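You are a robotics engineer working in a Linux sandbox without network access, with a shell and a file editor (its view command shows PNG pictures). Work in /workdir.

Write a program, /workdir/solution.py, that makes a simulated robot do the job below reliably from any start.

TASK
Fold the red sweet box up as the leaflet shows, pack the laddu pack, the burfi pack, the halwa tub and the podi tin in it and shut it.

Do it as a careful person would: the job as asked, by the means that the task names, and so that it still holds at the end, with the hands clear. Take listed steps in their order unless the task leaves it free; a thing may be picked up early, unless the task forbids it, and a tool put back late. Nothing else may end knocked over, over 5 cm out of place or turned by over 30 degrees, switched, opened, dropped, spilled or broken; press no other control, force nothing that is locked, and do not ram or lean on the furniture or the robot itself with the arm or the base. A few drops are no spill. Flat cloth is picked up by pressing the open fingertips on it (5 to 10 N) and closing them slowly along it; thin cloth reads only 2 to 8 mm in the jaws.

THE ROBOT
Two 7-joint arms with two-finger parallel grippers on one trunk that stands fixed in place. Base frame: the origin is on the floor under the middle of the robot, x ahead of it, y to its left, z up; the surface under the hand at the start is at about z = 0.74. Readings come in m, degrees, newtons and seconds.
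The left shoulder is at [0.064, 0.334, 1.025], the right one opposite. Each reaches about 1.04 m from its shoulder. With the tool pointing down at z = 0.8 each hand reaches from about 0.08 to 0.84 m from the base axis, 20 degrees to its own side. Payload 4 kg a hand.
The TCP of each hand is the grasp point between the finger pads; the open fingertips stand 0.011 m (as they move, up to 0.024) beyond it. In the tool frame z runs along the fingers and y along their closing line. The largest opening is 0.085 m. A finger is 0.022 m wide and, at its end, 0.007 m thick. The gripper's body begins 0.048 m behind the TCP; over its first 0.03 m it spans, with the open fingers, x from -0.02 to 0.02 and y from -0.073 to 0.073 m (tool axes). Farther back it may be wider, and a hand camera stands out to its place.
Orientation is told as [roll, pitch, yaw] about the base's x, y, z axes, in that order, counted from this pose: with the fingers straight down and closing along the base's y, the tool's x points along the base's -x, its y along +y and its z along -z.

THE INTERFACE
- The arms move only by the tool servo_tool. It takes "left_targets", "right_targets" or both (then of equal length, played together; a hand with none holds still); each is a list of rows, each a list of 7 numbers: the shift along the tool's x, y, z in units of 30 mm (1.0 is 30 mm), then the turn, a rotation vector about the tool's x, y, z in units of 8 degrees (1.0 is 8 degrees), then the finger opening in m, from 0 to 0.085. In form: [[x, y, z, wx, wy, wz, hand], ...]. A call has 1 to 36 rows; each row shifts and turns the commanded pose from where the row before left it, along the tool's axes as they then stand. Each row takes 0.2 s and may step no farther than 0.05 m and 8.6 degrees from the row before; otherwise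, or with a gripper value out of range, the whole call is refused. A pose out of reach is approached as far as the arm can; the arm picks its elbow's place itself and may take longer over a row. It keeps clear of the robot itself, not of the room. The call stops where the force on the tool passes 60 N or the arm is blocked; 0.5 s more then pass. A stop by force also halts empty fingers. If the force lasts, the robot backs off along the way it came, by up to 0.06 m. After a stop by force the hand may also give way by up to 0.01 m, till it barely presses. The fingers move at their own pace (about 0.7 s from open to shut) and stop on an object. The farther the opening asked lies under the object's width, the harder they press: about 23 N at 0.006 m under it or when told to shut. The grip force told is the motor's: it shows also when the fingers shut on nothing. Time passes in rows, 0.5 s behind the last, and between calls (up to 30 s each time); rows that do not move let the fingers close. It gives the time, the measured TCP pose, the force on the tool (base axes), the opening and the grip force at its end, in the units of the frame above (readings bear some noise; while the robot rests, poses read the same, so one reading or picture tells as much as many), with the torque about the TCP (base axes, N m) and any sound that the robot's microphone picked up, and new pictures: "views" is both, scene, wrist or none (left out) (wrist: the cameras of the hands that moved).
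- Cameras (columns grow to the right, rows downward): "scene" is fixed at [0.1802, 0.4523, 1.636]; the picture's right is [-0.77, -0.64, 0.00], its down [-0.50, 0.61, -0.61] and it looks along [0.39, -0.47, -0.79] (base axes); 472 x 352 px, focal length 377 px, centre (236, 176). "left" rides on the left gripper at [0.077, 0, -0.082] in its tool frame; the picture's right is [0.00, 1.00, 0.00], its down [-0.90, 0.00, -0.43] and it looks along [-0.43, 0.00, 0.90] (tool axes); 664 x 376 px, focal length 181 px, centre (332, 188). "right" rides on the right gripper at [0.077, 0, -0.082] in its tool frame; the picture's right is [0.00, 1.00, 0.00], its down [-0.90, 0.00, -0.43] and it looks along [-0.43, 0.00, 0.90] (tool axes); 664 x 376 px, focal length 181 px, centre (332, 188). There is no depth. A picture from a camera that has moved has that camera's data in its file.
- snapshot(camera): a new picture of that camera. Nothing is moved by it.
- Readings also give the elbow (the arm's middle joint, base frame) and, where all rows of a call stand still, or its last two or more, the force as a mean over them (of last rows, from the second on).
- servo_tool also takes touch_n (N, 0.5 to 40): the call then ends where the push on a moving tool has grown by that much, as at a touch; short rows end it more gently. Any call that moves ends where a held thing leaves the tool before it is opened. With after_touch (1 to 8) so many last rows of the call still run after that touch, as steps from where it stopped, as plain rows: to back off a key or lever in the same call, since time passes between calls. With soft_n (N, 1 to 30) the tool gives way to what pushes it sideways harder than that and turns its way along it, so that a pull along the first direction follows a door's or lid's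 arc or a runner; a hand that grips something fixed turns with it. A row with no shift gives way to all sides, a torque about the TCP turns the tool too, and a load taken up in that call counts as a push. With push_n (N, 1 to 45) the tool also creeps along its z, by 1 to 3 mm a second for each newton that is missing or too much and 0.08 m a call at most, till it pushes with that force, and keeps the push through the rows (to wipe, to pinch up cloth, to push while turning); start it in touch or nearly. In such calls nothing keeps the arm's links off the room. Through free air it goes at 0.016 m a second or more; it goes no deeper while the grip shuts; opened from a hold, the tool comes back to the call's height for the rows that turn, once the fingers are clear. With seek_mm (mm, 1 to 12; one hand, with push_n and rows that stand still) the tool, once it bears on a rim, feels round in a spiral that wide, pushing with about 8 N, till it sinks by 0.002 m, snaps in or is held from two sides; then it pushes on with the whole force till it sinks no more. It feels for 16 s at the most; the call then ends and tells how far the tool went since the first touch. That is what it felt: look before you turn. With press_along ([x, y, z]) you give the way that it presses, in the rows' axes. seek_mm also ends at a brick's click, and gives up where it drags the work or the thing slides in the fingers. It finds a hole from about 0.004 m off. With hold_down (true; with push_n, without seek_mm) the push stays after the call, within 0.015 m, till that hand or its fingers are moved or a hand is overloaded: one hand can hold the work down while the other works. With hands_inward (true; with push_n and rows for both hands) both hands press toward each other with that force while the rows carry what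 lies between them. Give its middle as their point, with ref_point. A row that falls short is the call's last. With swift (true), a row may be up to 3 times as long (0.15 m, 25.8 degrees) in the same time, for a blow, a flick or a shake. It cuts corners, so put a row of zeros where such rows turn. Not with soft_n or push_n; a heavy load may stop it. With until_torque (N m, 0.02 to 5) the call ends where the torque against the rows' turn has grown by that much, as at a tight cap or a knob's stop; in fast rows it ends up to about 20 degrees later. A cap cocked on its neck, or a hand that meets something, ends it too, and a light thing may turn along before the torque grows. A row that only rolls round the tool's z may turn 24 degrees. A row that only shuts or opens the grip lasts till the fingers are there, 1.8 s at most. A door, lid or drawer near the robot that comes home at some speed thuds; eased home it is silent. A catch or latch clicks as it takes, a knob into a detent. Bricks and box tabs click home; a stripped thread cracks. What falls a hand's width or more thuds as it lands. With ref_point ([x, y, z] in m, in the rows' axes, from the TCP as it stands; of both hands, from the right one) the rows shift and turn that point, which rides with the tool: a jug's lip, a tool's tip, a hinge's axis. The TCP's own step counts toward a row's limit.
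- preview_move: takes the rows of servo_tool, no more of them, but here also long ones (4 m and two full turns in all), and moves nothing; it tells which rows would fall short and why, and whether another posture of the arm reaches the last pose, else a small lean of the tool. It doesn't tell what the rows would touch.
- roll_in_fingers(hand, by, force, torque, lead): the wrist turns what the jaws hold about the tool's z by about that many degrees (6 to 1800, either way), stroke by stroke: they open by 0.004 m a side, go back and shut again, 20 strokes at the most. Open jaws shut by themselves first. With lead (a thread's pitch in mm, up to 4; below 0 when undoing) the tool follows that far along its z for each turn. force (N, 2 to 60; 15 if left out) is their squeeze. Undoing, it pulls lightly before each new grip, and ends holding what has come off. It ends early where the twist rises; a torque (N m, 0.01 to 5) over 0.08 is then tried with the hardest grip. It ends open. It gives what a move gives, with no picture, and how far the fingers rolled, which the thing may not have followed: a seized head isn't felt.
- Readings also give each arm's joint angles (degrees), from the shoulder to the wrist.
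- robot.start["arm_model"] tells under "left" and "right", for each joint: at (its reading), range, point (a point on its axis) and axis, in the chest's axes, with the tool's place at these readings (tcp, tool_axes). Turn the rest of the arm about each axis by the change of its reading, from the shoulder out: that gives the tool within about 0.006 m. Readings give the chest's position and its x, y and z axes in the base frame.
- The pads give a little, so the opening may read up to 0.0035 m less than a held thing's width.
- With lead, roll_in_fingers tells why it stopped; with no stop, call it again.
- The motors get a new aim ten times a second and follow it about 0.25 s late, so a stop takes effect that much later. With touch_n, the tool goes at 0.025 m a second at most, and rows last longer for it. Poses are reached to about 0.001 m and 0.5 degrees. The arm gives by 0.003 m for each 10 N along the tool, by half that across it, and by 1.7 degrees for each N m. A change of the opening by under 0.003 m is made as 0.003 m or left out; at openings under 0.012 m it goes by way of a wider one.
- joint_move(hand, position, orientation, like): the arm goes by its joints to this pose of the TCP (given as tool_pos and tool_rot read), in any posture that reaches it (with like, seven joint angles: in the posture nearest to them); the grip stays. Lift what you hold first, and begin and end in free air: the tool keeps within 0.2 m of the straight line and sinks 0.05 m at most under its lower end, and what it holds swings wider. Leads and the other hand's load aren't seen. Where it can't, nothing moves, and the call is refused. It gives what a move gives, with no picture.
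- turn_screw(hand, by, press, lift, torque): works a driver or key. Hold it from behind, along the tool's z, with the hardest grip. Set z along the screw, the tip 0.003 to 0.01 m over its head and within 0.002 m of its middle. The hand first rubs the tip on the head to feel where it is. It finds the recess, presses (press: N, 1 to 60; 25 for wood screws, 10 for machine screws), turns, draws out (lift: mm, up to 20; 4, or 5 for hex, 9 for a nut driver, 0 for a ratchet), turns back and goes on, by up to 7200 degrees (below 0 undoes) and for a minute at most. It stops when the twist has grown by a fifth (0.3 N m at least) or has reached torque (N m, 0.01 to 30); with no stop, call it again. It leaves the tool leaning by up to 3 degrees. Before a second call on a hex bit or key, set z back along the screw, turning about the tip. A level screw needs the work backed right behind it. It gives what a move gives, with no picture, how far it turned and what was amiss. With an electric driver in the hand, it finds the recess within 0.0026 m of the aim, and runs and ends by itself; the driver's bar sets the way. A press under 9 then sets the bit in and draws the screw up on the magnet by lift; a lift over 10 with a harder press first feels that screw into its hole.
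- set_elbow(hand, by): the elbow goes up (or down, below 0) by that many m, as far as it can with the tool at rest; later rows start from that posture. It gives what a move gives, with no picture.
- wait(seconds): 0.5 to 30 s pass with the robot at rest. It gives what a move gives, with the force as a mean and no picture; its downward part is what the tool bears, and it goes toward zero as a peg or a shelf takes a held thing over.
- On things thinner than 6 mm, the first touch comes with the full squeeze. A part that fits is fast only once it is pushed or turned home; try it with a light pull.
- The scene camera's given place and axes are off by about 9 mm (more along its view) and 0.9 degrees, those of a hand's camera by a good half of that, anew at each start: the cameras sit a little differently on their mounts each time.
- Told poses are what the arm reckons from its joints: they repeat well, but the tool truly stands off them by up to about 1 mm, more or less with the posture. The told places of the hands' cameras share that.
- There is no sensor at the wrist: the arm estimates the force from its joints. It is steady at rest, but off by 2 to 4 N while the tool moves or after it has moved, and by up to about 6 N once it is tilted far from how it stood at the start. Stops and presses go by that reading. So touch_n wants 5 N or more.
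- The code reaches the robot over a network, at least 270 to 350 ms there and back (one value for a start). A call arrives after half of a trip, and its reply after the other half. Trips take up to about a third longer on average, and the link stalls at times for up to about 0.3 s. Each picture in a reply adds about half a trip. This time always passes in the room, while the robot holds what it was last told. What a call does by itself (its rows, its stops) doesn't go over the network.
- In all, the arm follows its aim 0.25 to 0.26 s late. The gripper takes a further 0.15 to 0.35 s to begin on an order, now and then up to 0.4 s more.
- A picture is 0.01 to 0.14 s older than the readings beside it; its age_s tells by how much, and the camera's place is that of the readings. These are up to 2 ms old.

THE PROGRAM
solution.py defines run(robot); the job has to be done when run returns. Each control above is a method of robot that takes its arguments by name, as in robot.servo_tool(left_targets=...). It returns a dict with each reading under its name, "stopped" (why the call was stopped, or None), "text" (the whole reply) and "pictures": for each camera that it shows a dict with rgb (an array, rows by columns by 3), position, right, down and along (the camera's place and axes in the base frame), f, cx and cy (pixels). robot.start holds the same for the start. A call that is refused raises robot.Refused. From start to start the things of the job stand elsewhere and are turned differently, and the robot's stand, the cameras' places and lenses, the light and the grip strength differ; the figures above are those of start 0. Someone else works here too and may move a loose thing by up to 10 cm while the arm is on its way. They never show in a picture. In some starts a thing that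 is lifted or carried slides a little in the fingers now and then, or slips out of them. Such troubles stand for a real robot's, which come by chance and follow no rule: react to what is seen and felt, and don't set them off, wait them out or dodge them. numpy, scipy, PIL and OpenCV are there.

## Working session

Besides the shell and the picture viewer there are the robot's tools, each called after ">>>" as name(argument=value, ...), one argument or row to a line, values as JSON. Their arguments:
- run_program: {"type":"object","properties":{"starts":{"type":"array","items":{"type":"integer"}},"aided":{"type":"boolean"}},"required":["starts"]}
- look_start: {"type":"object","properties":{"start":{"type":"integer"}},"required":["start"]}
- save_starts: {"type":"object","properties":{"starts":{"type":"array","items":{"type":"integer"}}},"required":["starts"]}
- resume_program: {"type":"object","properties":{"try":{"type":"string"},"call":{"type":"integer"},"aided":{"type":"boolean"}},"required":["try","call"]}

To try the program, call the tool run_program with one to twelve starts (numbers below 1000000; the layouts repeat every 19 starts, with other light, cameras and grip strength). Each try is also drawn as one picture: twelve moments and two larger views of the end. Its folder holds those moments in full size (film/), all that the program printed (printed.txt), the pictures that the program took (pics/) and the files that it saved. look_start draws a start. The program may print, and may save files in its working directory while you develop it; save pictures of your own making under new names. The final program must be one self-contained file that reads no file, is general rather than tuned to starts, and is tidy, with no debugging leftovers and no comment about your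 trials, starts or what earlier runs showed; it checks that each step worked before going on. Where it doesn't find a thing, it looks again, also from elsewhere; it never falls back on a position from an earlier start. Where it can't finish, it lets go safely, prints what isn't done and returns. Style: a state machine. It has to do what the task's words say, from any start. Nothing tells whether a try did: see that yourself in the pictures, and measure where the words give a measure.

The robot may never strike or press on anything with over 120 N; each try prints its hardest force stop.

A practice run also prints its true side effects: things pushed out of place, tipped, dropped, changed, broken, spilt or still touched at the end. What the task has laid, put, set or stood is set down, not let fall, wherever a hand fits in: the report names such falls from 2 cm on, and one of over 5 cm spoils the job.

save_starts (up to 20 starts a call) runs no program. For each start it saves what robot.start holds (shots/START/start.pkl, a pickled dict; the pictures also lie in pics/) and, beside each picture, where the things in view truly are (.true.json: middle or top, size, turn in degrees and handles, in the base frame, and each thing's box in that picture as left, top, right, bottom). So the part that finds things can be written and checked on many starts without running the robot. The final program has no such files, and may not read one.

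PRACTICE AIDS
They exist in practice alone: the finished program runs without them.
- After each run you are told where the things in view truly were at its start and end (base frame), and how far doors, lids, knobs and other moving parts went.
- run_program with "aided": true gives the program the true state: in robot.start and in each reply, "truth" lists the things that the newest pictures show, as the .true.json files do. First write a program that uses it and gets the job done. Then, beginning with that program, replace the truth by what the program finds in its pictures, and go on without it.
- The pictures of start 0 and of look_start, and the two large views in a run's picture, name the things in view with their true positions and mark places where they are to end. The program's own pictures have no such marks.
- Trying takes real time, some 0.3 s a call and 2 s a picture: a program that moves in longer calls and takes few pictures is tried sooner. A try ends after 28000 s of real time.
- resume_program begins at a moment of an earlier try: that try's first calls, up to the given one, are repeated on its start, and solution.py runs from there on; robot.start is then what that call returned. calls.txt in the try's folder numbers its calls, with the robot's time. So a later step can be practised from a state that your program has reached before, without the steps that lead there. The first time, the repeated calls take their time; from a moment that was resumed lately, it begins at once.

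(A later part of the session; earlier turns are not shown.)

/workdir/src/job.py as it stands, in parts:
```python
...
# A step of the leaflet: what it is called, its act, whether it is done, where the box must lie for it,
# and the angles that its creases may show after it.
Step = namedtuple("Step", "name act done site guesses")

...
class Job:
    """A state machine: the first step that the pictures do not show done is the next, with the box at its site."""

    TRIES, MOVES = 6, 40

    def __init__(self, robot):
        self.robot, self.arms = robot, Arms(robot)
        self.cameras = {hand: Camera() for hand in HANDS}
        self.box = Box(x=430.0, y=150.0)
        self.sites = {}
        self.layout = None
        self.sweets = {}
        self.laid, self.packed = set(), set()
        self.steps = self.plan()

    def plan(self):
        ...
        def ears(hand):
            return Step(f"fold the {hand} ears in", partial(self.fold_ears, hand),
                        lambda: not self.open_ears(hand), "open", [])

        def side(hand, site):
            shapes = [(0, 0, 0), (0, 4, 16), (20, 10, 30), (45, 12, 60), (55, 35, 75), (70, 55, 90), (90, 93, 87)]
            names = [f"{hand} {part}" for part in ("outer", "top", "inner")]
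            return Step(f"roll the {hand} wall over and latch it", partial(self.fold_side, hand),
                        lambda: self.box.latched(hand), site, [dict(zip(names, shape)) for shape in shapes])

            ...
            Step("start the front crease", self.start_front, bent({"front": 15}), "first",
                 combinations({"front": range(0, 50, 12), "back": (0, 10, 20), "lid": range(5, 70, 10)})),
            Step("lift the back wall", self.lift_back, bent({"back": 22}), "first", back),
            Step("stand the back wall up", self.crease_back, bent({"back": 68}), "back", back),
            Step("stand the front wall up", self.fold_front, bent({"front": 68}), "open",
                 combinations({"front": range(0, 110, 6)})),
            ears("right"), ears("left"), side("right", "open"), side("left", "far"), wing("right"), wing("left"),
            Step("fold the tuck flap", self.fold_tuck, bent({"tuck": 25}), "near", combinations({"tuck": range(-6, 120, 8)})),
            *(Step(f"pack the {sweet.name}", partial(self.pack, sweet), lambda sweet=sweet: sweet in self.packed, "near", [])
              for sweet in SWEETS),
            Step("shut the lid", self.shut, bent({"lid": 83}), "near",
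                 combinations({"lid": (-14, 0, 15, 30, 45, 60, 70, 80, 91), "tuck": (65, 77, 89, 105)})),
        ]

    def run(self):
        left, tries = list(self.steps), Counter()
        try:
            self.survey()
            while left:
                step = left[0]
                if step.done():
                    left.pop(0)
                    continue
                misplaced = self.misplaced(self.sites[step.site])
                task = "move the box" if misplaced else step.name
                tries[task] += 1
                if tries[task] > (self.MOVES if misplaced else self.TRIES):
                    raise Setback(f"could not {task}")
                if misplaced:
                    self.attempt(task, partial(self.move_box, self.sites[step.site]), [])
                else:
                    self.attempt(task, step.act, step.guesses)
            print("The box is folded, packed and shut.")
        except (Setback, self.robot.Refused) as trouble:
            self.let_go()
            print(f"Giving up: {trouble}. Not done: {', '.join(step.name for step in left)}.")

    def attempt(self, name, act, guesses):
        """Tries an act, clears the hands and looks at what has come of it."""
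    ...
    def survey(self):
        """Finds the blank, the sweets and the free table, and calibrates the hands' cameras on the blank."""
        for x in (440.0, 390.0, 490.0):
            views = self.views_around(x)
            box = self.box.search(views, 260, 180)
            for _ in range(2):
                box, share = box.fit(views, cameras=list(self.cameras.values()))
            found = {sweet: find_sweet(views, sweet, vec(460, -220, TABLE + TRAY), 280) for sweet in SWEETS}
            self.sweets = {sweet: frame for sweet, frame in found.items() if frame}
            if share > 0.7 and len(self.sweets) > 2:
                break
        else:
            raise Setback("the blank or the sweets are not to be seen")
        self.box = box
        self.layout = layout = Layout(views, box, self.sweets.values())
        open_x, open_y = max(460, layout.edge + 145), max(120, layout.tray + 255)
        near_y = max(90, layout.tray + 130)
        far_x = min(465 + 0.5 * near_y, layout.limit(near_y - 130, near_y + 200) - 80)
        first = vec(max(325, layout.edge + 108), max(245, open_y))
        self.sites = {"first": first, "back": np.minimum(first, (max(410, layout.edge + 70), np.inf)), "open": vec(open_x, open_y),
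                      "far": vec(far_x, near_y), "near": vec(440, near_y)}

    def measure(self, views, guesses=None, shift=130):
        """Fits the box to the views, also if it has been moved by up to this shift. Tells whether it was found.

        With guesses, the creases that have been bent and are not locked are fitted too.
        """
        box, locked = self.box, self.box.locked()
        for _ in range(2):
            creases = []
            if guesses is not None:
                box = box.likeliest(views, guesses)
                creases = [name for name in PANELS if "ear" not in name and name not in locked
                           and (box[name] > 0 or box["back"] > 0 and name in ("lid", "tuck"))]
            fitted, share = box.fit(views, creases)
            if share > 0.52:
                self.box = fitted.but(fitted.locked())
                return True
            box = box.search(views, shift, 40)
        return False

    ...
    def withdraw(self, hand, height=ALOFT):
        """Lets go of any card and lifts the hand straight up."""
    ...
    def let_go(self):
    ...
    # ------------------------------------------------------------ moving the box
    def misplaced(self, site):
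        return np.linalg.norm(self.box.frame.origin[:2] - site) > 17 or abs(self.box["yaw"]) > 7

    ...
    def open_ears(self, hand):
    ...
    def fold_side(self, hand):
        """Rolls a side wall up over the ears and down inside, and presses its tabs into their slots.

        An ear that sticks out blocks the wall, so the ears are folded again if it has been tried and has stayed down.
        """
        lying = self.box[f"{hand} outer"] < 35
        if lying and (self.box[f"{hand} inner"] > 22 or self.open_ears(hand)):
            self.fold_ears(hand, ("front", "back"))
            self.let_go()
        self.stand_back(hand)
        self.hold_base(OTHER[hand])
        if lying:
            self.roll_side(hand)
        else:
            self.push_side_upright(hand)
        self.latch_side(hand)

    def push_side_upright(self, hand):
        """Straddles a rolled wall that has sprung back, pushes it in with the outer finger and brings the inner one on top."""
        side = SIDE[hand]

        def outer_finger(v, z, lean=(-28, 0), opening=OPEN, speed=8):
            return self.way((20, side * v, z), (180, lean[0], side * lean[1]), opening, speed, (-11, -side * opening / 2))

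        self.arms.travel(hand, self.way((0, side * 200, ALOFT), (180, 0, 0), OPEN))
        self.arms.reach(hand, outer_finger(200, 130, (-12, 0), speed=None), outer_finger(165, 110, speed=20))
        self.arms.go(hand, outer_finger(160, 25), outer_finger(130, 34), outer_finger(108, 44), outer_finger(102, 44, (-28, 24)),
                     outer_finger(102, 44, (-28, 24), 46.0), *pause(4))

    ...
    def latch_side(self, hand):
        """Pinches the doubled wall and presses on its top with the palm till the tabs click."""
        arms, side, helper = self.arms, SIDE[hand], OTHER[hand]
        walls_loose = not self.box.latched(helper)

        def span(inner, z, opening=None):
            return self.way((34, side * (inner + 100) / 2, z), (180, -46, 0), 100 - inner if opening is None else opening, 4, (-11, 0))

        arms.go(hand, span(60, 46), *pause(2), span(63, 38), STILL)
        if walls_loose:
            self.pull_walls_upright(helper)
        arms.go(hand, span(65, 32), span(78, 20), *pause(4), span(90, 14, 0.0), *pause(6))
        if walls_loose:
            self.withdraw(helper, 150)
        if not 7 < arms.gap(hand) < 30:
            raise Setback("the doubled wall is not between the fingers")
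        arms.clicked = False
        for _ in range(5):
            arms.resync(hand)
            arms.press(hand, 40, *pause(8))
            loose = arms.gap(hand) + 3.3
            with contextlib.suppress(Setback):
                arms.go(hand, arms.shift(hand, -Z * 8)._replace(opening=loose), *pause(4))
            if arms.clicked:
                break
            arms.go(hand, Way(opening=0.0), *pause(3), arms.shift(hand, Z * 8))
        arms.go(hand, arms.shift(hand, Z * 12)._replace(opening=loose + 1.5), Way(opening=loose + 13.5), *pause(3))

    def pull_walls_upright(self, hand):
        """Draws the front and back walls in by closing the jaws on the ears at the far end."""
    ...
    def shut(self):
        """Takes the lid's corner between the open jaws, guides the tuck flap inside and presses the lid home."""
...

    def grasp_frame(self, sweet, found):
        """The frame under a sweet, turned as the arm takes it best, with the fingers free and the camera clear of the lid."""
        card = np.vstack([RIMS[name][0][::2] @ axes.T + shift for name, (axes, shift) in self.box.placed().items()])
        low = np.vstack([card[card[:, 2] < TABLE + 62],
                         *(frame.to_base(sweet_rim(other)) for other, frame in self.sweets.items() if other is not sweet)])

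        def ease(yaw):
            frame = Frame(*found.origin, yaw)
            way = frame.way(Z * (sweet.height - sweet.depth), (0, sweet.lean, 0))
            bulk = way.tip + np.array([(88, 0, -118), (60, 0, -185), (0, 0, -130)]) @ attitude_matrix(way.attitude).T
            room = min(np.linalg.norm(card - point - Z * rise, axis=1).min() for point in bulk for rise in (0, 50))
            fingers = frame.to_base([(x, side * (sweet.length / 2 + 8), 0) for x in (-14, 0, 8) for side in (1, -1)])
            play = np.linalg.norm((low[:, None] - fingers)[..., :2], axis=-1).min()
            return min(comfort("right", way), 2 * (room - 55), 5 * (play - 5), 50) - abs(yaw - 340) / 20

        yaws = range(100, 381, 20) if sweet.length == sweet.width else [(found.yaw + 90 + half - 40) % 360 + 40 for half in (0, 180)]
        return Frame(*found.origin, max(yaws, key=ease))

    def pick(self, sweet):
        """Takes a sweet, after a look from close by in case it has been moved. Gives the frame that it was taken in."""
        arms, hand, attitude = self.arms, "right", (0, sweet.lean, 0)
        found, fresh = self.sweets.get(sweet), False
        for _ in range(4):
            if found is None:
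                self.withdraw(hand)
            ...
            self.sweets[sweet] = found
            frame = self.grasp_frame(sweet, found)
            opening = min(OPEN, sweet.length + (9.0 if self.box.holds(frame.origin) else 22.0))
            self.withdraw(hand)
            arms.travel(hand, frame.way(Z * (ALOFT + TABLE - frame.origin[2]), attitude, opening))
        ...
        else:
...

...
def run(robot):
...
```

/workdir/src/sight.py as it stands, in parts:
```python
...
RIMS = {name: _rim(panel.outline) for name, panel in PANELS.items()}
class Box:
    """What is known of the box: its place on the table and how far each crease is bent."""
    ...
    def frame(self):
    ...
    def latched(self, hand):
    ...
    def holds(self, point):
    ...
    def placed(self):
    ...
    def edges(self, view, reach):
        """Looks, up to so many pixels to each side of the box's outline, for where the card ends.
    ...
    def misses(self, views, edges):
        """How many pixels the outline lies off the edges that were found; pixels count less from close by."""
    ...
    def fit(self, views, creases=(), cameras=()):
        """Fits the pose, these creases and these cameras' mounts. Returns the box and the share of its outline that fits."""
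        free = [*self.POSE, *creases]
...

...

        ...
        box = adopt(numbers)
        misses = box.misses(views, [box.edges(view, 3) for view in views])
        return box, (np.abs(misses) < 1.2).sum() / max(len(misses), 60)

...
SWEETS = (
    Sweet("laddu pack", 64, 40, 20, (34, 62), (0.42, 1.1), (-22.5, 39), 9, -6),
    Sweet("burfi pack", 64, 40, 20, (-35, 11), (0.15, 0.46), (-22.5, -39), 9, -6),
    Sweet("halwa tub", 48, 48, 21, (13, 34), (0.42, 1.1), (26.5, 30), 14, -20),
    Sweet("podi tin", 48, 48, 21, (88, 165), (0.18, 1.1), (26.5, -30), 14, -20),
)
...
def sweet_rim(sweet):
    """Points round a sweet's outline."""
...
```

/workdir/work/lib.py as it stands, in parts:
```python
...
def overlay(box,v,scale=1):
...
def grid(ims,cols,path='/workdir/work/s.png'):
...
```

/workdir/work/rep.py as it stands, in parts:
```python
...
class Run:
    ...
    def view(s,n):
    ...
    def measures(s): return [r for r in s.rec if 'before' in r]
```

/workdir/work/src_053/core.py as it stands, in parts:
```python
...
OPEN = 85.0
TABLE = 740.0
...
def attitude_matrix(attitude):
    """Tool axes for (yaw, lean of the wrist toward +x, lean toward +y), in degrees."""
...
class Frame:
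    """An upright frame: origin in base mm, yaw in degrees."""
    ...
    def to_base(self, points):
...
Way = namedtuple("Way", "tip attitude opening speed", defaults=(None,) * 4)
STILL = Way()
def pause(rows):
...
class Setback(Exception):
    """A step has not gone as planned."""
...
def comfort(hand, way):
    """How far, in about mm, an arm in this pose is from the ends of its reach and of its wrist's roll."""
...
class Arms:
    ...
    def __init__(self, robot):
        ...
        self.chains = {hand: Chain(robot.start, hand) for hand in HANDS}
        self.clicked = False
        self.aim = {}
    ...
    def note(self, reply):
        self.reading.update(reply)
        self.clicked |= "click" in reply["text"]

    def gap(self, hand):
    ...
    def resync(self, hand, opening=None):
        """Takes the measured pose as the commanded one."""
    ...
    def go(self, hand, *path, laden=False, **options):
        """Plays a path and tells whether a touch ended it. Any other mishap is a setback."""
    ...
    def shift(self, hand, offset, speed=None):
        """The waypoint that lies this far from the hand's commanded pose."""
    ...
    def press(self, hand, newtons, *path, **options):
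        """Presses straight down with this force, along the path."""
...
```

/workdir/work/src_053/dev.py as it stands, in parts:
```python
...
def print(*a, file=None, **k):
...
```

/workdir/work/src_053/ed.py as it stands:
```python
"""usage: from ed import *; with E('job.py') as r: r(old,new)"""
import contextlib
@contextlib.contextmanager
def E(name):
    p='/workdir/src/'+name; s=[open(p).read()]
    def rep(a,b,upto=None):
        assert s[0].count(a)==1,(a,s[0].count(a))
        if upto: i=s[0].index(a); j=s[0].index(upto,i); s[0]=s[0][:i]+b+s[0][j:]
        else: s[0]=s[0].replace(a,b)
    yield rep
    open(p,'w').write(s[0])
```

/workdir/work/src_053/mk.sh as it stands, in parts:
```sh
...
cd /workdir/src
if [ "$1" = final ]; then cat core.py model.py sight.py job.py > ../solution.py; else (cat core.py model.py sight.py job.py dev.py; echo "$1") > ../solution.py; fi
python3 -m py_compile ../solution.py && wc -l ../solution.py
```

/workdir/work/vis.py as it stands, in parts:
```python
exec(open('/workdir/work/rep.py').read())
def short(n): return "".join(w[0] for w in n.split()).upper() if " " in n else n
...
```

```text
truly, at the end (base frame, m): red sweet box inside top [0.444, 0.088, 0.743], turned -90.0 degrees; red sweet box lid middle [0.441, 0.088, 0.794], turned to 91.5 degrees (shut 90.0, open 0.0); red sweet box right wall top middle [0.44, -0.008, 0.797], turned to 89.7 degrees (shut 90.0, open 0.0); red sweet box left wall top middle [0.44, 0.183, 0.796], turned to 92.7 degrees (shut 90.0, open 0.0); red sweet box right lid wing middle [0.44, 0.001, 0.774], turned to 90.2 degrees (shut 90.0, open 0.0); red sweet box right inner wall middle [0.44, -0.004, 0.77], turned to 89.6 degrees (shut 90.0, open 0.0); red sweet box back wall middle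 [0.498, 0.088, 0.769], turned to 90.8 degrees (shut 90.0, open 0.0); red sweet box right outer wall middle [0.44, -0.011, 0.769], turned to 89.5 degrees (shut 90.0, open 0.0); red sweet box left lid wing middle [0.44, 0.175, 0.774], turned to 89.7 degrees (shut 90.0, open 0.0); red sweet box left outer wall middle [0.44, 0.186, 0.769], turned to 89.5 degrees (shut 90.0, open 0.0); red sweet box left inner wall middle [0.44, 0.179, 0.769], turned to 86.6 degrees (shut 90.0, open 0.0); red sweet box front wall middle [0.381, 0.088, 0.769], turned to 89.5 degrees (shut 90.0, open 0.0); red sweet box tuck flap middle [0.384, 0.088, 0.768], turned to 88.0 degrees (shut 90.0, open 0.0); sweet box leaflet middle [0.753, 0.022, 0.873], turned -95.0 degrees; draining board middle [0.406, -0.283, 0.744], turned -52.0 degrees
truly, parts that move: red sweet box right outer wall turns from 90 (shut) to 0 (open) degrees: -0 at the start, -0 to 91.5 on the way, 89.5 at the end; red sweet box right wall top turns from 90 (shut) to 0 (open) degrees: 0 at the start, 0 to 94.2 on the way, 89.7 at the end; red sweet box right back ear turns from 90 (shut) to 0 (open) degrees: 0 at the start, -0.9 to 150.1 on the way, 89.5 at the end; red sweet box right front ear turns from 90 (shut) to 0 (open) degrees: -0 at the start, -9.8 to 146 on the way, 89.5 at the end; red sweet box back wall turns from 90 (shut) to 0 (open) degrees: -0 at the start, -0 to 140.3 on the way, 90.8 at the end; red sweet box right inner wall turns from 90 (shut) to 0 (open) degrees: 0 at the start, 0 to 130.7 on the way, 89.6 at the end; red sweet box front wall turns from 90 (shut) to 0 (open) degrees: 0 at the start, 0 to 139.4 on the way, 89.5 at the end; red sweet box right lid wing turns from 90 (shut) to 0 (open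) degrees: 0 at the start, 0 to 152.4 on the way, 90.2 at the end
The box is folded, packed and shut.
wall 1410 s, calls 576

start 0: the program ran to its end; ended at 1486 s after 594 calls; force stops 0; side effects: none; picture: runs/054_start0/film.png
truly, at the start (base frame, m): red sweet box middle [0.419, 0.054, 0.741], turned -104.0 degrees; laddu pack middle [0.425, -0.362, 0.758], turned 170.0 degrees; red sweet box inside top [0.422, 0.053, 0.743], turned -104.0 degrees; burfi pack middle [0.358, -0.259, 0.758], turned 170.0 degrees; halwa tub middle [0.339, -0.347, 0.758], turned 170.0 degrees; podi tin middle [0.444, -0.274, 0.758], turned 170.0 degrees; red sweet box right outer wall middle [0.387, -0.068, 0.741], turned to -0.0 degrees (shut 90.0, open 0.0); red sweet box right front ear middle [0.306, -0.042, 0.741], turned to -0.0 degrees (shut 90.0, open 0.0); red sweet box front wall middle [0.335, 0.075, 0.741], turned to 0.0 degrees (shut 90.0, open 0.0); red sweet box right wall top middle [0.38, -0.098, 0.741], turned to 0.0 degrees (shut 90.0, open 0.0); red sweet box right back ear middle [0.471, -0.085, 0.741], turned to 0.0 degrees (shut 90.0, open 0.0); red sweet box right inner wall middle [0.372, -0.127, 0.741], turned to 0.0 degrees (shut 90.0, open 0.0); red sweet box back wall middle [0.503, 0.032, 0.741], turned to -0.0 degrees (shut 90.0, open 0.0); red sweet box left outer wall middle [0.45, 0.176, 0.741], turned to -0.0 degrees (shut 90.0, open 0.0); red sweet box left front ear middle [0.366, 0.192, 0.741], turned to -0.0 degrees (shut 90.0, open 0.0); red sweet box right lid wing middle [0.559, -0.093, 0.741], turned to 0.0 degrees (shut 90.0, open 0.0)
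truly, at the end (base frame, m): red sweet box inside top [0.45, 0.091, 0.743], turned -88.0 degrees; red sweet box lid middle [0.447, 0.091, 0.794], turned to 91.5 degrees (shut 90.0, open 0.0); red sweet box right wall top middle [0.449, -0.004, 0.797], turned to 89.5 degrees (shut 90.0, open 0.0); red sweet box left wall top middle [0.443, 0.186, 0.796], turned to 92.5 degrees (shut 90.0, open 0.0); red sweet box right lid wing middle [0.448, 0.004, 0.774], turned to 89.6 degrees (shut 90.0, open 0.0); red sweet box right inner wall middle [0.448, 0.0, 0.77], turned to 89.8 degrees (shut 90.0, open 0.0); red sweet box right outer wall middle [0.449, -0.007, 0.769], turned to 89.5 degrees (shut 90.0, open 0.0); red sweet box back wall middle [0.504, 0.093, 0.769], turned to 90.8 degrees (shut 90.0, open 0.0); red sweet box left lid wing middle [0.443, 0.178, 0.774], turned to 89.3 degrees (shut 90.0, open 0.0); red sweet box left outer wall middle [0.443, 0.19, 0.769], turned to 89.5 degrees (shut 90.0, open 0.0); red sweet box front wall middle [0.386, 0.09, 0.769], turned to 89.3 degrees (shut 90.0, open 0.0); red sweet box tuck flap middle [0.39, 0.09, 0.768], turned to 88.0 degrees (shut 90.0, open 0.0); red sweet box left inner wall middle [0.443, 0.183, 0.769], turned to 86.8 degrees (shut 90.0, open 0.0); sweet box leaflet middle [0.813, 0.11, 0.873], turned -94.0 degrees
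truly, parts that move: red sweet box right outer wall turns from 90 (shut) to 0 (open) degrees: -0 at the start, -0 to 90.6 on the way, 89.5 at the end; red sweet box right front ear turns from 90 (shut) to 0 (open) degrees: -0 at the start, -8.8 to 146.1 on the way, 89.5 at the end; red sweet box front wall turns from 90 (shut) to 0 (open) degrees: 0 at the start, 0 to 138.9 on the way, 89.3 at the end; red sweet box right wall top turns from 90 (shut) to 0 (open) degrees: 0 at the start, 0 to 94.1 on the way, 89.5 at the end; red sweet box right back ear turns from 90 (shut) to 0 (open) degrees: 0 at the start, -0.9 to 148.5 on the way, 89.5 at the end; red sweet box right inner wall turns from 90 (shut) to 0 (open) degrees: 0 at the start, 0 to 129.5 on the way, 89.8 at the end; red sweet box back wall turns from 90 (shut) to 0 (open) degrees: -0 at the start, -0 to 140.6 on the way, 90.8 at the end; red sweet box left outer wall turns from 90 (shut) to 0 (open) degrees: -0 at the start, -0 to 90.6 on the way, 89.5 at the end
Setback in 'pack the halwa tub': the halwa tub is not between the fingers.
The box is folded, packed and shut.
wall 1451 s, calls 594
```

```bash
cd /workdir
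cat runs/054_start12/trace.txt | cut -c1-130 | sed -n '14,70p'; cat runs/054_start6/trace.txt | cut -c1-170 | head -30
```

```text
#222 617s fold the left ears in: LFE=87 LBE=87 
#267 739s roll the right wall over: x=455 front=88 back=90 lid=-15 RFE=90 RBE=90 RO=90 RT=93 RI=86 
#289 779s move the box: x=520 y=114 
      VISION LI 88/107
#340 918s roll the left wall over : LFE=90 LBE=90 LO=90 LT=70 LI=107 
      VISION LI 88/107
#360 954s move the box: x=440 RT=89 RI=90 
      VISION LI 88/106
#382 1026s fold the right wing in: RW=89 
      VISION LI 88/106
#406 1086s fold the left wing in: LW=88 
      VISION tuck 115/66 LI 88/103
#428 1141s fold the tuck flap: tuck=66 LI=103 
      VISION tuck 115/66 LI 88/103
#452 1198s pack the laddu pack:  packed 1
      VISION tuck 113/66 LO 90/52 LI 88/63
#472 1237s pack the burfi pack: LFE=87 LO=52 LT=54 LI=63 packed 2
      VISION tuck 112/66 LO 90/50 LI 88/66
#496 1284s pack the halwa tub: LT=51 LI=66 packed 3
Setback in 'pack the podi tin': the right hand was stopped: stopped in row 14 (right hand): the held thing left the tool; the comm
      VISION tuck 113/66 LO 90/50 LI 88/66
#512 1314s pack the podi tin:  packed 3
      VISION tuck 113/66 LO 90/50 LI 88/66
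#535 1369s pack the podi tin:  packed 4
Setback in 'shut the lid': the lid is caught on its way.
      measure failed [555, 559, 560]
      VISION tuck 72/85 LO 90/30 LI 88/64 LW 79/88 RW 97/89
#580 1495s shut the lid: x=409 y=67 yaw=-9 lid=-4 tuck=85 LFE=83 LBE=87 LO=30 LT=55 LI=64 
      VISION LI 88/63
#599 1531s move the box: x=435 y=114 yaw=0 LO=90 
Setback in 'shut the lid': the lid is caught on its way.
      VISION lid 32/44 LI 88/64 RW 98/89
#621 1579s shut the lid: lid=44 LFE=87 
      measure failed [628, 629]
Setback in 'shut the lid': the box has been moved.
      VISION lid 33/44 LI 88/64 RW 106/89
#639 1612s shut the lid:  
      measure failed [645, 646]
Setback in 'shut the lid': the box has been moved.
      VISION lid 32/44 LI 88/64 RW 111/89
#655 1642s shut the lid:  
      measure failed [661, 662]
Setback in 'shut the lid': the box has been moved.
      VISION lid 32/44 LI 88/64 RW 114/89
#671 1670s shut the lid:  
      measure failed [677, 678]
Setback in 'shut the lid': the box has been moved.
      VISION lid 33/44 LI 88/64 LW 94/89 RW 116/89
#687 1699s shut the lid:  
Giving up: could not shut the lid. Not done: shut the lid.
wall 1611 s, calls 687
survey box 517 152 113.5 true [517. 152. 113.] edge 290.0 tray -115.25090840616355 leaf [760, 760, 760, 760, 760] {'first': (398, 245), 'back': (398, 245), 'open': (460, 
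   sweets [[2.0, -2.0], [1.0, -1.0], [2.0, -1.0], [2.0, -0.0]] [array([ 3.8, -2.3, -0.2,  0.2, -0.1,  0.1]), array([ 2.5, -2.9,  1.2, -0.4,  0. ,  0.4])]
#30 115s move the box: x=478 y=135 yaw=76 
#46 171s move the box: x=438 y=147 yaw=38 
#62 231s move the box: x=419 y=174 yaw=6 
#77 255s move the box: x=401 y=239 
#102 303s raise the lid: y=236 lid=23 
      VISION tuck 0/6
#129 364s start the front crease: x=357 y=230 front=30 lid=34 tuck=6 
      VISION tuck 0/6
#142 388s move the box: x=396 y=246 
#164 436s lift the back wall: back=37 lid=39 tuck=-3 
#183 488s stand the back wall up: y=241 back=78 lid=-12 
#196 512s move the box: x=459 y=153 back=73 
      measure failed [202, 203]
Setback in 'move the box': the box has been moved.
#209 568s move the box:  
      measure failed [215, 216]
Setback in 'move the box': the box has been moved.
#224 626s move the box:  
      measure failed [230, 231]
Setback in 'move the box': the box has been moved.
#237 680s move the box:  
      measure failed [243, 244]
Setback in 'move the box': the box has been moved.
#250 734s move the box:  
      measure failed [257, 258]
Setback in 'move the box': the box has been moved.
#265 792s move the box:  
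      measure failed [271, 272]
```

```bash
cd /workdir; cat > work/latch.sh <<'E'
for r in "$@"; do echo $r $(grep -E "latch_side" $r/log.txt | grep -v -E "pull_walls|withdraw|grip<" | sed -E 's/^[0-9]+ [0-9]+ ([lr]) ([a-z_]{1,1})[a-z_<]* \[ *(-?[0-9.]+) +(-?[0-9.]+) +(-?[0-9.]+) *\] g([0-9.]+) F \[[^]]*\] *(.*)/\1\2:\5\/\6\7;/' | sed -E 's/heard: /!/; s/click/c/g; s/stopped in row.*;/S;/' | cut -c1-40); done
E
bash work/latch.sh runs/054_* | sed 's/runs.054_start//'; for r in runs/054_*; do echo $r $(grep -E "^#.*(ears|roll the right)" $r/trace.txt | grep -oE "(L[FB]E|back|front)=[0-9]+"); done | sed 's/runs.054_start//'
```

```text
0 rl:47.8/36.5; rl:25.8/15.1; rp:18.3/9.1; rl:12.9/12.7!c, c; rl:14.1/25.7; ll:46.6/36.5; ll:23.4/9.1; lp:16.6/9.6!c, c; ll:12.7/12.7; ll:14.4/26.9;
11 rl:51.1/37.2S; rl:24.9/9.3; rp:24./9.3; rl:12.9/13.3!c, c; rl:14.7/26.4; ll:48./35.7; ll:24.1/9.3; lp:19.8/9.6; ll:13./13.3!c, c; ll:14.2/26.4;
12 rl:47.5/36.7; rl:23.4/9.2; rp:20.2/9.2; rl:13.8/12.7!c, c; rl:14.6/26.0; ll:46.7/38.0; ll:31./20.8; lp:29.1/21.3; ll:15.3/26.7; ll:15.8/18.0; lp:15.5/16.0; ll:14.3/19.5; ll:14.6/15.5; lp:15.2/15.2; ll:14.5/18.7; ll:14.8/14.7; lp:15.5/14.0; ll:14.6/17.5; ll:14.5/13.5; lp:15.1/12.7; ll:14.9/15.5; ll:14.8/12.5; ll:16.9/30.0;
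13 rl:50./37.1S; rl:22.6/9.3; rp:19.9/9.3; rl:12.8/13.3!c, c; rl:13.9/26.4; ll:46.1/37.1; ll:24.9/9.3; lp:24.3/9.3; ll:13.2/12.8!c, c; ll:14.8/26.1;
14 rl:48.5/36.3; rl:29.1/15.2; rp:26.1/9.2; rl:14.7/12.9!c, c; rl:15.6/26.1; ll:46.9/35.6; ll:32.1/22.4S; ll:31.5/20.8; lp:31.6/20.8; ll:16./26.1; ll:16.3/15.5; lp:16.2/13.2; ll:15.7/16.5; ll:15.1/12.9; lp:15.2/11.9; ll:15.3/14.9; ll:15.5/11.6; lp:15.9/11.2; ll:15.5/13.9; ll:15.4/10.9; lp:15.3/10.6; ll:15.5/14.5; ll:15.1/9.6; ll:16.1/27.1!c, c;
16 rl:48./36.8; rl:24.4/9.2; rp:19.9/9.2; rl:13.1/12.8!c, c; rl:14.5/25.6; ll:47./37.6; ll:29.9/22.4S; ll:30.3/20.0; lp:30.2/19.6; ll:15.5/24.4; ll:15.5/18.4; lp:15.4/9.6; ll:12.6/13.2!c, c; ll:13.9/26.4;
17 rl:48./37.1; rl:23.4/9.1; rp:18.2/9.5; rl:12.3/13.6!c, c; rl:14./26.9; ll:47./35.7; ll:24./9.1; lp:21.8/9.1; ll:13.2/11.9!c, c; ll:14.1/25.9;
2 rl:48.7/36.7; rl:25./16.6; rp:17.9/9.7; rl:14.7/13.3; rl:14.6/9.4; rp:14.8/9.7; rl:14.2/13.3; rl:12.7/9.7!c, c; rp:12.8/9.7; rl:12./13.0; rl:13.8/26.6; ll:46.8/37.4; ll:23./10.1; lp:16.2/9.7!c, c; ll:13./13.0; ll:14.4/26.6;
4 rl:50./37.6; rl:31.7/22.8S; rl:23.4/9.1; rp:23.3/9.1; rl:13.4/13.1!c, c; rl:14.8/26.4; ll:47./38.0; ll:24.9/9.1; lp:24.5/9.1; ll:13.4/12.7!c, c; ll:15.1/26.0;
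5 rl:49.2/37.2; rl:24.4/9.2; rp:24./9.2; rl:14./13.7!c, c; rl:14.8/25.6; ll:47./37.2; ll:30.4/30.7S; ll:30./18.4; lp:30.1/18.0; ll:15.6/22.8; ll:15.6/9.6; lp:15.2/9.6; ll:12.9/13.2!c, c; ll:14.3/26.4;
6
9 rl:47.2/38.1; rl:26.4/15.6; rp:18.4/9.2; rl:14.2/12.4; rl:14.6/9.5; rp:14.8/9.5; rl:14.1/12.4; rl:12.3/9.5!c, c; rp:12.5/9.5; rl:12.2/12.8; rl:13.4/26.9; ll:46.3/36.4; ll:22.7/9.2; lp:16.1/9.5!c, c; ll:12.5/12.8; ll:13.8/26.9;
0 front=76 LFE=87 LBE=87 front=88 back=91
11 front=75 LFE=87 LBE=88 front=87 back=90
12 front=75 LFE=87 LBE=87 front=88 back=90
13 front=74 LFE=88 LBE=86 front=87 back=91
14 front=76 LFE=87 LBE=87 front=88 back=91
16 front=75 LFE=88 LBE=87 front=88 back=90
17 front=75 back=72 LFE=87 LBE=87 front=90 back=88
2 front=76 LFE=86 LBE=87 front=82 back=91
4 front=75 LFE=86 LBE=86 front=88 back=90
5 front=75 LFE=88 LBE=86 front=88 back=91
6
9 front=76 back=71 LFE=88 LBE=88 front=91 back=91
```

```bash
cd /workdir/work; cat > t1.py <<'E'
exec(open('/workdir/work/rep.py').read())
R=Run('054_start6')
r=[r for r in R.measures() if not r['ok']][0]
V=[R.view(n) for n in r['views']]
b=Box(**r['before']); f,s=b.fit(V); print(s,[ (k,round(f[k],1),round(b[k],1),r['true'].get(k)) for k in ('x','y','yaw','back','lid','front','tuck')],[len(f.edges(v,3)[0]) for v in V])
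grid([overlay(f,v) for v in V],2)
E
python3 t1.py; awk '$1>=196 && $1<=209' ../runs/054_start6/log.txt | cut -c1-150; grep -h "measure failed" ../runs/05[34]_*/trace.txt | wc -l;  grep -c "measure failed" ../runs/05[34]_*/trace.txt | grep -v ":0"
```

```text
0.36666666666666664 [('x', 457.6, 460.3, 459.0), ('y', 151.2, 153.2, 153.0), ('yaw', 7.9, 7.9, 8.0), ('back', 72.8, 72.8, 73.2), ('lid', -9.4, -9.4, -10.8), ('front', 28.3, 28.3, 29.8), ('tuck', -4.9, -4.9, None)] [25, 0]
196 512 snap right views<views_over_box<inspect
197 525 r stand_back<swivel<move_box [ -63.3 -454.8  239.7] g0.0 F [0 1 0]  
198 533 l hover<alight<swivel<move_box [   0.3 -186.1  226.7] g0.0 F [ 0  0 -1]  
199 535 l _correct<hover<alight<swivel<move_box [  -0.1 -185.6  240. ] g84.7 F [ 0  0 -2]  
200 536 l hover<alight<swivel<move_box [  -0.  -186.4   74.9] g84.7 F [ 0 -1 -1]  
201 541 l feel<alight<swivel<move_box [  -0.  -186.5    3.1] g85.3 F [0 0 1]  touch
202 541 snap left views<check_unmoved<swivel<move_box
203 541 snap right views<check_unmoved<swivel<move_box
204 546 l withdraw<let_go [   0.1 -186.4  238.9] g84.7 F [ 0 -1 -2]  
205 554 l stand_back<views_over_box<inspect [ 22.9 163.6 252.8] g84.7 F [-1  0  0]  
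206 556 l _correct<stand_back<views_over_box<inspect [ 22.5 163.8 240. ] g0.0 F [ 1 -1 -1]  
207 568 r views_over_box<inspect [ 16.1 -32.5 240. ] g0.0 F [-1 -1  1]  
208 568 snap left views<views_over_box<inspect
209 568 snap right views<views_over_box<inspect
42
../runs/053_start10/trace.txt:1
../runs/054_start12/trace.txt:5
../runs/054_start6/trace.txt:34
../runs/054_start9/trace.txt:2
```

View /workdir/work/s.png

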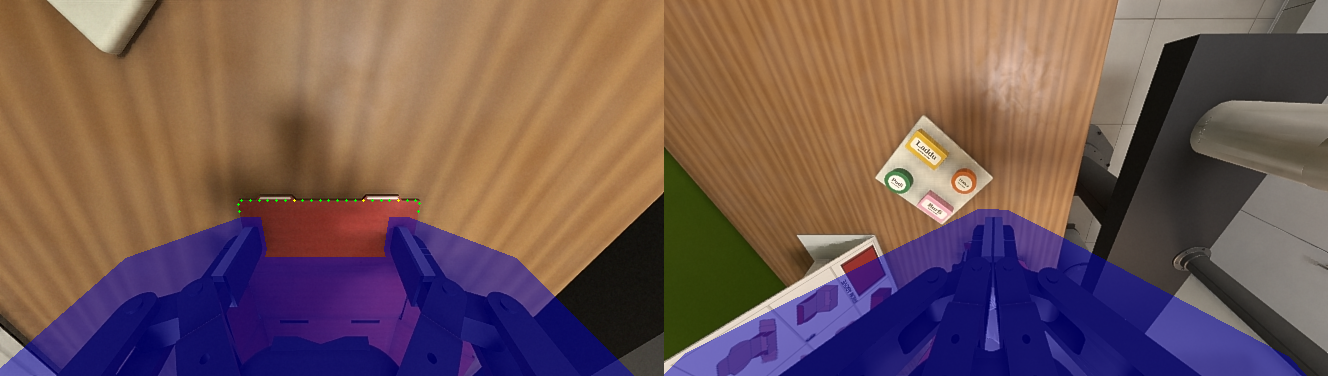

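```bash
cd /workdir; for s in 13 0; do grep -E "pick|pack" runs/054_start$s/log.txt | grep -vE "withdraw|_correct|views_over" | sed -E 's/<pack//' | cut -c1-100 | awk '/^==/{n++} n<=3' | head -48 | grep -vE "^[0-9]+ [0-9]+ r pack" ; done 2>&1 | head -70; cat > work/t5.py <<'E'
import pickle,sys,numpy as np
D=pickle.load(open(f'/workdir/runs/{sys.argv[1]}/data.pkl','rb')); last={}
for s in D['snaps']:
    for t in s['truth'] or []:
        if any(k in t['name'] for k in('pack','tub','tin')) :
            p=np.array([*(1000*np.array(t['centre'])),t.get('yaw',0)])
            if t['name'] not in last or np.abs(p-last[t['name']]).max()>1.5: print(t['name'][:5],s['n'],p.round().astype(int).tolist(),end='; '); last[t['name']]=p
print()
for r in D['records']:
    if 'state' in r and r['task'].startswith(('pack','fold the tuck')): print(r['n'],{k[:5]:np.round(v).astype(int).tolist() for k,v in r['sweets'].items()})
E
python3 work/t5.py 054_start13;  python3 work/t5.py 054_start0
```

```text
== pack the laddu pack
458 1273 r pick [ 129.2 -281.4  227.7] g0.0 F [ 3  2 -1]  
460 1276 r pick [ 129.1 -280.4   67.9] g85.3 F [3 1 0]  
461 1276 snap right views<pick
464 1291 r pick [ 160.6 -287.7  240.2] g85.3 F [ 1  1 -2]  
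465 1293 r pick [ 160.9 -287.1   68.6] g85.3 F [ 3 -2  0]  
466 1293 snap right views<pick
467 1295 r pick [ 158.6 -287.2   62.3] g85.3 F [ 2  1 -1]  
468 1298 r feel<pick [ 159.6 -286.4   27.5] g85.3 F [2 1 0]  touch
469 1299 r pick [ 158.8 -287.2   28.2] g85.3 F [ 3  1 -2]  
470 1300 r grip<pick [ 158.8 -287.5   28.5] g61.2 F [2 1 0]  
== pack the laddu pack
480 1324 r locate<pick [  21.6 -310.4  240.1] g0.0 F [3 1 0]  
481 1324 snap right views<locate<pick
482 1334 r locate<pick [  21.3 -310.8  240.4] g0.0 F [ 3  0 -3]  
483 1334 snap right views<locate<pick
484 1339 r pick [ 159.2 -286.9  227.2] g0.0 F [ 1  1 -3]  
486 1342 r pick [ 161.7 -288.7   67.5] g85.3 F [3 1 0]  
489 1344 snap right views<pick
490 1346 r pick [ 159.3 -287.9   62. ] g85.3 F [ 4  1 -1]  
491 1349 r feel<pick [ 160.5 -287.3   27.3] g85.3 F [4 0 0]  touch
492 1350 r pick [ 159.  -288.1   28.1] g85.3 F [ 3  0 -1]  
493 1352 r grip<pick [ 159.3 -288.4   28.5] g61.2 F [ 3  0 -3]  
== pack the laddu pack
504 1377 r locate<pick [  22.  -311.1  239.9] g0.0 F [2 2 0]  
505 1377 snap right views<locate<pick
506 1386 r locate<pick [  22.  -310.6  240.3] g0.0 F [ 3  0 -2]  
507 1386 snap right views<locate<pick
508 1392 r pick [ 157.8 -287.8  227.1] g0.0 F [ 2  1 -2]  
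510 1395 r pick [ 158.5 -288.9   67.8] g84.7 F [ 3  0 -1]  
511 1395 snap right views<pick
512 1397 r pick [ 158.  -288.8   61.5] g84.7 F [ 3  0 -2]  
513 1399 r feel<pick [ 158.9 -288.4   20.7] g85.3 F [ 1 -1  3]  
514 1401 r grip<pick [ 158.2 -289.4   19.5] g63.5 F [ 2  0 -1]  
517 1419 r feel [-20.1  39.9  16.8] g63.5 F [3 0 0]  touch
== pack the laddu pack
464 1200 r pick [ -11.4 -454.4  226.8] g0.0 F [0 0 1]  
466 1203 r pick [ -10.5 -452.6   67.9] g85.2 F [1 1 2]  
467 1203 snap right views<pick
468 1205 r pick [ -13.2 -450.6   62. ] g85.2 F [-1  0  2]  
469 1207 r feel<pick [ -13.3 -449.8   18.7] g85.2 F [-1 -2  3]  
470 1209 r grip<pick [ -13.5 -449.3   20.1] g63.6 F [ 0  0 -1]  
473 1224 r feel [-24.3  39.2  16.9] g63.6 F [0 0 1]  touch
== pack the burfi pack
484 1246 r pick [ -79.2 -350.6  227.2] g0.0 F [1 0 0]  
486 1250 r pick [ -79.4 -348.6   66.7] g84.7 F [0 0 3]  
488 1251 snap right views<pick
489 1253 r pick [ -77.8 -349.1   63. ] g84.7 F [ 0 -1  2]  
490 1255 r feel<pick [ -78.  -349.1   19.5] g84.7 F [0 0 3]  
491 1258 r grip<pick [ -77.8 -349.1   20.9] g64.1 F [ 0 -1 -1]  
494 1270 r feel [-22.9 -39.   17.6] g64.1 F [0 0 2]  touch
== pack the halwa tub
507 1297 r pick [ -99.3 -444.5  232.4] g0.0 F [0 0 1]  
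509 1300 r pick [ -98.6 -442.4   68.2] g70.3 F [0 0 0]  
510 1300 snap right views<pick
511 1301 r pick [ -98.6 -440.    62.3] g70.3 F [0 0 1]  
512 1304 r feel<pick [ -98.6 -440.1   32.6] g70.3 F [-1 -1  2]  touch
513 1304 r pick [ -98.4 -440.1   34.9] g70.3 F [-1 -1  0]  
514 1306 r grip<pick [ -98.5 -439.7   34.7] g45.1 F [-1 -1 -1]  
laddu 5 [570, -191, 758, 33]; burfi 5 [689, -220, 758, 33]; halwa 5 [642, -143, 758, 33]; podi  5 [616, -268, 758, 33]; laddu 461 [599, -197, 758, 34]; halwa 475 [642, -142, 758, 35]; laddu 524 [418, 131, 753, -90]; burfi 545 [415, 54, 753, 90]; laddu 566 [416, 132, 753, -92]; halwa 566 [460, 121, 753, 59]; halwa 587 [460, 128, 753, 60]; podi  587 [465, 63, 753, 73]; 
457 {'laddu': [567, -190, 748, 31], 'burfi': [687, -220, 748, 31], 'halwa': [643, -143, 748, 0], 'podi ': [614, -270, 748, 0]}
479 {'burfi': [687, -220, 748, 31], 'halwa': [643, -143, 748, 0], 'podi ': [614, -270, 748, 0]}
503 {'burfi': [687, -220, 748, 31], 'halwa': [643, -143, 748, 0], 'podi ': [614, -270, 748, 0]}
528 {'burfi': [687, -220, 748, 31], 'halwa': [643, -143, 748, 0], 'podi ': [614, -270, 748, 0], 'laddu': [418, 134, 743, 94]}
549 {'halwa': [643, -143, 748, 0], 'podi ': [614, -270, 748, 0], 'laddu': [418, 132, 743, 90], 'burfi': [416, 55, 743, 92]}
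570 {'podi ': [614, -270, 748, 0], 'laddu': [417, 134, 743, 85], 'burfi': [415, 55, 743, 90], 'halwa': [464, 124, 743, 0]}
591 {'laddu': [416, 133, 743, 86], 'burfi': [416, 55, 743, 90], 'halwa': [463, 132, 743, 0], 'podi ': [467, 66, 743, 0]}
laddu 5 [425, -362, 758, 170]; burfi 5 [358, -259, 758, 170]; halwa 5 [339, -347, 758, 170]; podi  5 [444, -274, 758, 170]; laddu 479 [419, 129, 753, -90]; burfi 501 [419, 52, 753, -91]; halwa 524 [390, -349, 758, 169]; halwa 545 [464, 120, 753, -111]; halwa 562 [464, 124, 753, -112]; podi  562 [467, 59, 753, -151]; burfi 590 [426, 53, 753, -89]; halwa 590 [468, 127, 753, -110]; podi  590 [474, 62, 753, -149]; 
463 {'laddu': [428, -364, 748, -9], 'burfi': [358, -258, 748, 168], 'halwa': [339, -351, 748, 0], 'podi ': [443, -274, 748, 0]}
483 {'burfi': [358, -258, 748, 168], 'halwa': [339, -351, 748, 0], 'podi ': [443, -274, 748, 0], 'laddu': [420, 131, 743, 91]}
506 {'halwa': [339, -351, 748, 0], 'podi ': [443, -274, 748, 0], 'laddu': [420, 131, 743, 88], 'burfi': [421, 53, 743, 92]}
522 {'podi ': [443, -274, 748, 0], 'laddu': [420, 132, 743, 91], 'burfi': [420, 53, 743, 88]}
546 {'podi ': [443, -274, 748, 0], 'laddu': [420, 131, 743, 88], 'burfi': [421, 54, 743, 88], 'halwa': [466, 123, 743, 0]}
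568 {'laddu': [420, 130, 743, 88], 'burfi': [420, 53, 743, 88], 'halwa': [466, 126, 743, 0], 'podi ': [468, 61, 743, 0]}
```

```bash
cd /workdir/src; cat > /tmp/e2.py <<'E'
import sys; sys.path.insert(0,'/workdir/src')
from ed import *
with E('core.py') as r:
    r('self.clicked = False','self.clicks = 0')
    r('''self.clicked |= "click" in reply["text"]''','''self.clicks += reply["text"].count("click")''')
with E('sight.py') as r:
    r('''Returns the box and the share of its outline that fits."""''','''Returns the box and which points of its outline fit."""''')
    r('''        misses = box.misses(views, [box.edges(view, 3) for view in views])
        return box, (np.abs(misses) < 1.2).sum() / max(len(misses), 60)''','''        return box, np.abs(box.misses(views, [box.edges(view, 3) for view in views])) < 1.2''')
with E('job.py') as r:
    r('''box, share = box.fit(views, cameras''','''box, fits = box.fit(views, cameras''')
    r('''if share > 0.7 and len''','''if fits.sum() > 0.7 * max(len(fits), 60) and len''')
    r('''def measure(self, views, guesses=None, shift=130):''','''def measure(self, views, guesses=None, shift=130):''')
    r('''            fitted, share = box.fit(views, creases)
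            if share > 0.52:''','''            fitted, fits = box.fit(views, creases)
            if fits.sum() > 0.52 * max(len(fits), 15 if guesses is None else 60):''')
    r('''        self.laid, self.packed = set(), set()
''','''        self.laid, self.packed = set(), set()
        self.clicks_before = {}
''')
    r('''lambda: self.box.latched(hand), site,''','''lambda: self.box.latched(hand) and self.has_clicked(hand), site,
                       ''')
    r('''    def run(self):''','''    def run(self):
        left, tries, moves = list(self.steps), Counter(), Counter()
        try:
            self.survey()
            while left:
                step = left[0]
                if step.done():
                    left.pop(0)
                elif tries[step.name] >= self.TRIES or moves[step.name] >= self.MOVES:
                    raise Setback(f"could not {step.name}")
                elif self.misplaced(self.sites[step.site], slack=max(0, moves[step.name] - 6)):
                    moves[step.name] += 1
                    self.attempt("move the box", partial(self.move_box, self.sites[step.site]), [])
                else:
                    tries[step.name] += 1
                    self.attempt(step.name, step.act, step.guesses)
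                    if step.may_wait and tries[step.name] > 1:
                        left.insert(-1, left.pop(0))
            print("The box is folded, packed and shut.")
''', upto='        except (Setback, self.robot.Refused) as trouble:\n            self.let_go()')
    r('TRIES, MOVES = 6, 40','TRIES, MOVES = 6, 20')
    r('''# and the angles that its creases may show after it.
Step = namedtuple("Step", "name act done site guesses")''','''# the angles that its creases may show after it, and whether it may wait for the others when it keeps failing.
Step = namedtuple("Step", "name act done site guesses may_wait", defaults=((), False))''')
    r('''sweet in self.packed, "near", [])
              for sweet in SWEETS),''','''sweet in self.packed, "near",
                   may_wait=True) for sweet in SWEETS),''')
    r('''lambda: not self.open_ears(hand), "open", [])''','''lambda: not self.open_ears(hand), "open")''')
    r('''    def misplaced(self, site):
        return np.linalg.norm(self.box.frame.origin[:2] - site) > 17 or abs(self.box["yaw"]) > 7''','''    def misplaced(self, site, slack):
        return np.linalg.norm(self.box.frame.origin[:2] - site) > 17 + 2 * slack or abs(self.box["yaw"]) > 7 + slack''')
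    r('''        lying = self.box[f"{hand} outer"] < 35
''','''        self.clicks_before.setdefault(hand, self.arms.clicks)
        lying = self.box[f"{hand} outer"] < 35
''')
    r('''    def push_side_upright(self, hand):''','''    def has_clicked(self, hand):
        return self.arms.clicks > self.clicks_before.get(hand, self.arms.clicks)

    def push_side_upright(self, hand):''')
    r('''        arms.go(hand, span(60, 46), *pause(2)''','''        def pinch(opening):
            """Closes low down and lifts a little, since the tabs rub on the base on their way to the slots."""
            arms.go(hand, span(100 - opening, 11), *pause(4), span(90, 12, 0.0), *pause(3), span(90, 17, 0.0), *pause(3))

        arms.go(hand, span(60, 46), *pause(2), span(63, 38), STILL)
        if walls_loose:
            self.pull_walls_upright(helper)
        arms.go(hand, span(65, 32))
        pinch(28)
        if walls_loose:
            self.withdraw(helper, 150)
        for _ in range(8):
            if not 7 < arms.gap(hand) < 30:
                raise Setback("the doubled wall is not between the fingers")
            if arms.gap(hand) > 10.8:
                pinch(arms.gap(hand) + 4)
            arms.resync(hand)
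            arms.press(hand, 40, *pause(8))
            loose = arms.gap(hand) + 3.3
            with contextlib.suppress(Setback):
                arms.go(hand, arms.shift(hand, -Z * 8)._replace(opening=loose), *pause(4))
            if self.has_clicked(hand):
                break
''', upto='            arms.go(hand, Way(opening=0.0), *pause(3), arms.shift(hand, Z * 8))')
    r('''    def grasp_frame(self, sweet, found):''','''    def plan_grasp(self, sweet, found):
        """The frame under a sweet, turned as the arm takes it best, and an opening that keeps the fingers off other things."""
        card = np.vstack([RIMS[name][0][::2] @ axes.T + shift for name, (axes, shift) in self.box.placed().items()])
        low = np.vstack([card[card[:, 2] < TABLE + 62],
                         *(frame.to_base(sweet_rim(other)) for other, frame in self.sweets.items() if other is not sweet)])

        def play(frame):
            fingers = frame.to_base([(x, side * (sweet.length / 2 + 8), 0) for x in (-14, -7, 0, 8) for side in (1, -1)])
            return np.linalg.norm((low[:, None] - fingers)[..., :2], axis=-1).min()

        def ease(frame):
            way = frame.way(Z * (sweet.height - sweet.depth), (0, sweet.lean, 0))
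            bulk = way.tip + np.array([(88, 0, -118), (60, 0, -185), (0, 0, -130)]) @ attitude_matrix(way.attitude).T
            room = min(np.linalg.norm(card - point - Z * rise, axis=1).min() for point in bulk for rise in (0, 50))
            return min(comfort("right", way), 2 * (room - 55), 5 * (play(frame) - 5), 50) - abs(frame.yaw - 340) / 20

        yaws = range(100, 381, 20) if sweet.length == sweet.width else [(found.yaw + 90 + half - 40) % 360 + 40 for half in (0, 180)]
        best = max((Frame(*found.origin, yaw) for yaw in yaws), key=ease)
        return best, min(OPEN, sweet.length + np.clip(play(best) + 2, 7, 9 if self.box.holds(best.origin) else 22))

''', upto='    def pick(')
    r('''            frame = self.grasp_frame(sweet, found)
            opening = min(OPEN, sweet.length + (9.0 if self.box.holds(frame.origin) else 22.0))
''','''            frame, opening = self.plan_grasp(sweet, found)
''')
E
python3 /tmp/e2.py; sed -n '/def side(hand, site)/,/def wing/p;/def latch_side/,/def pull_walls/p' job.py; grep -n "clicked\|share" *.py ../work/drylib.py ../work/dry.py | grep -v "^old" | cut -c1-160; grep -h "click" ../runs/054_start4/log.txt | cut -c1-200; grep -n "click" ../runs/054_start4/printed.txt | head -3
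```

```text
        def side(hand, site):
            shapes = [(0, 0, 0), (0, 4, 16), (20, 10, 30), (45, 12, 60), (55, 35, 75), (70, 55, 90), (90, 93, 87)]
            names = [f"{hand} {part}" for part in ("outer", "top", "inner")]
            return Step(f"roll the {hand} wall over and latch it", partial(self.fold_side, hand),
                        lambda: self.box.latched(hand) and self.has_clicked(hand), site,
                        [dict(zip(names, shape)) for shape in shapes])

        def wing(hand):
    def latch_side(self, hand):
        """Pinches the doubled wall and presses on its top with the palm till the tabs click."""
        arms, side, helper = self.arms, SIDE[hand], OTHER[hand]
        walls_loose = not self.box.latched(helper)

        def span(inner, z, opening=None):
            return self.way((34, side * (inner + 100) / 2, z), (180, -46, 0), 100 - inner if opening is None else opening, 4, (-11, 0))

        def pinch(opening):
            """Closes low down and lifts a little, since the tabs rub on the base on their way to the slots."""
            arms.go(hand, span(100 - opening, 11), *pause(4), span(90, 12, 0.0), *pause(3), span(90, 17, 0.0), *pause(3))

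        arms.go(hand, span(60, 46), *pause(2), span(63, 38), STILL)
        if walls_loose:
            self.pull_walls_upright(helper)
        arms.go(hand, span(65, 32))
        pinch(28)
        if walls_loose:
            self.withdraw(helper, 150)
        for _ in range(8):
            if not 7 < arms.gap(hand) < 30:
                raise Setback("the doubled wall is not between the fingers")
            if arms.gap(hand) > 10.8:
                pinch(arms.gap(hand) + 4)
            arms.resync(hand)
            arms.press(hand, 40, *pause(8))
            loose = arms.gap(hand) + 3.3
            with contextlib.suppress(Setback):
                arms.go(hand, arms.shift(hand, -Z * 8)._replace(opening=loose), *pause(4))
            if self.has_clicked(hand):
                break
            arms.go(hand, Way(opening=0.0), *pause(3), arms.shift(hand, Z * 8))
        arms.go(hand, arms.shift(hand, Z * 12)._replace(opening=loose + 1.5), Way(opening=loose + 13.5), *pause(3))

    def pull_walls_upright(self, hand):
job.py:48:                        lambda: self.box.latched(hand) and self.has_clicked(hand), site,
job.py:491:    def has_clicked(self, hand):
job.py:561:            if self.has_clicked(hand):
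272 742 r latch_side<fold_side [ 40.2 -92.3  13.4] g13.1 F [-10  -4  37]  heard: click, click
329 876 l latch_side<fold_side [39.6 92.8 13.4] g12.7 F [-9  1 38]  heard: click, click
```

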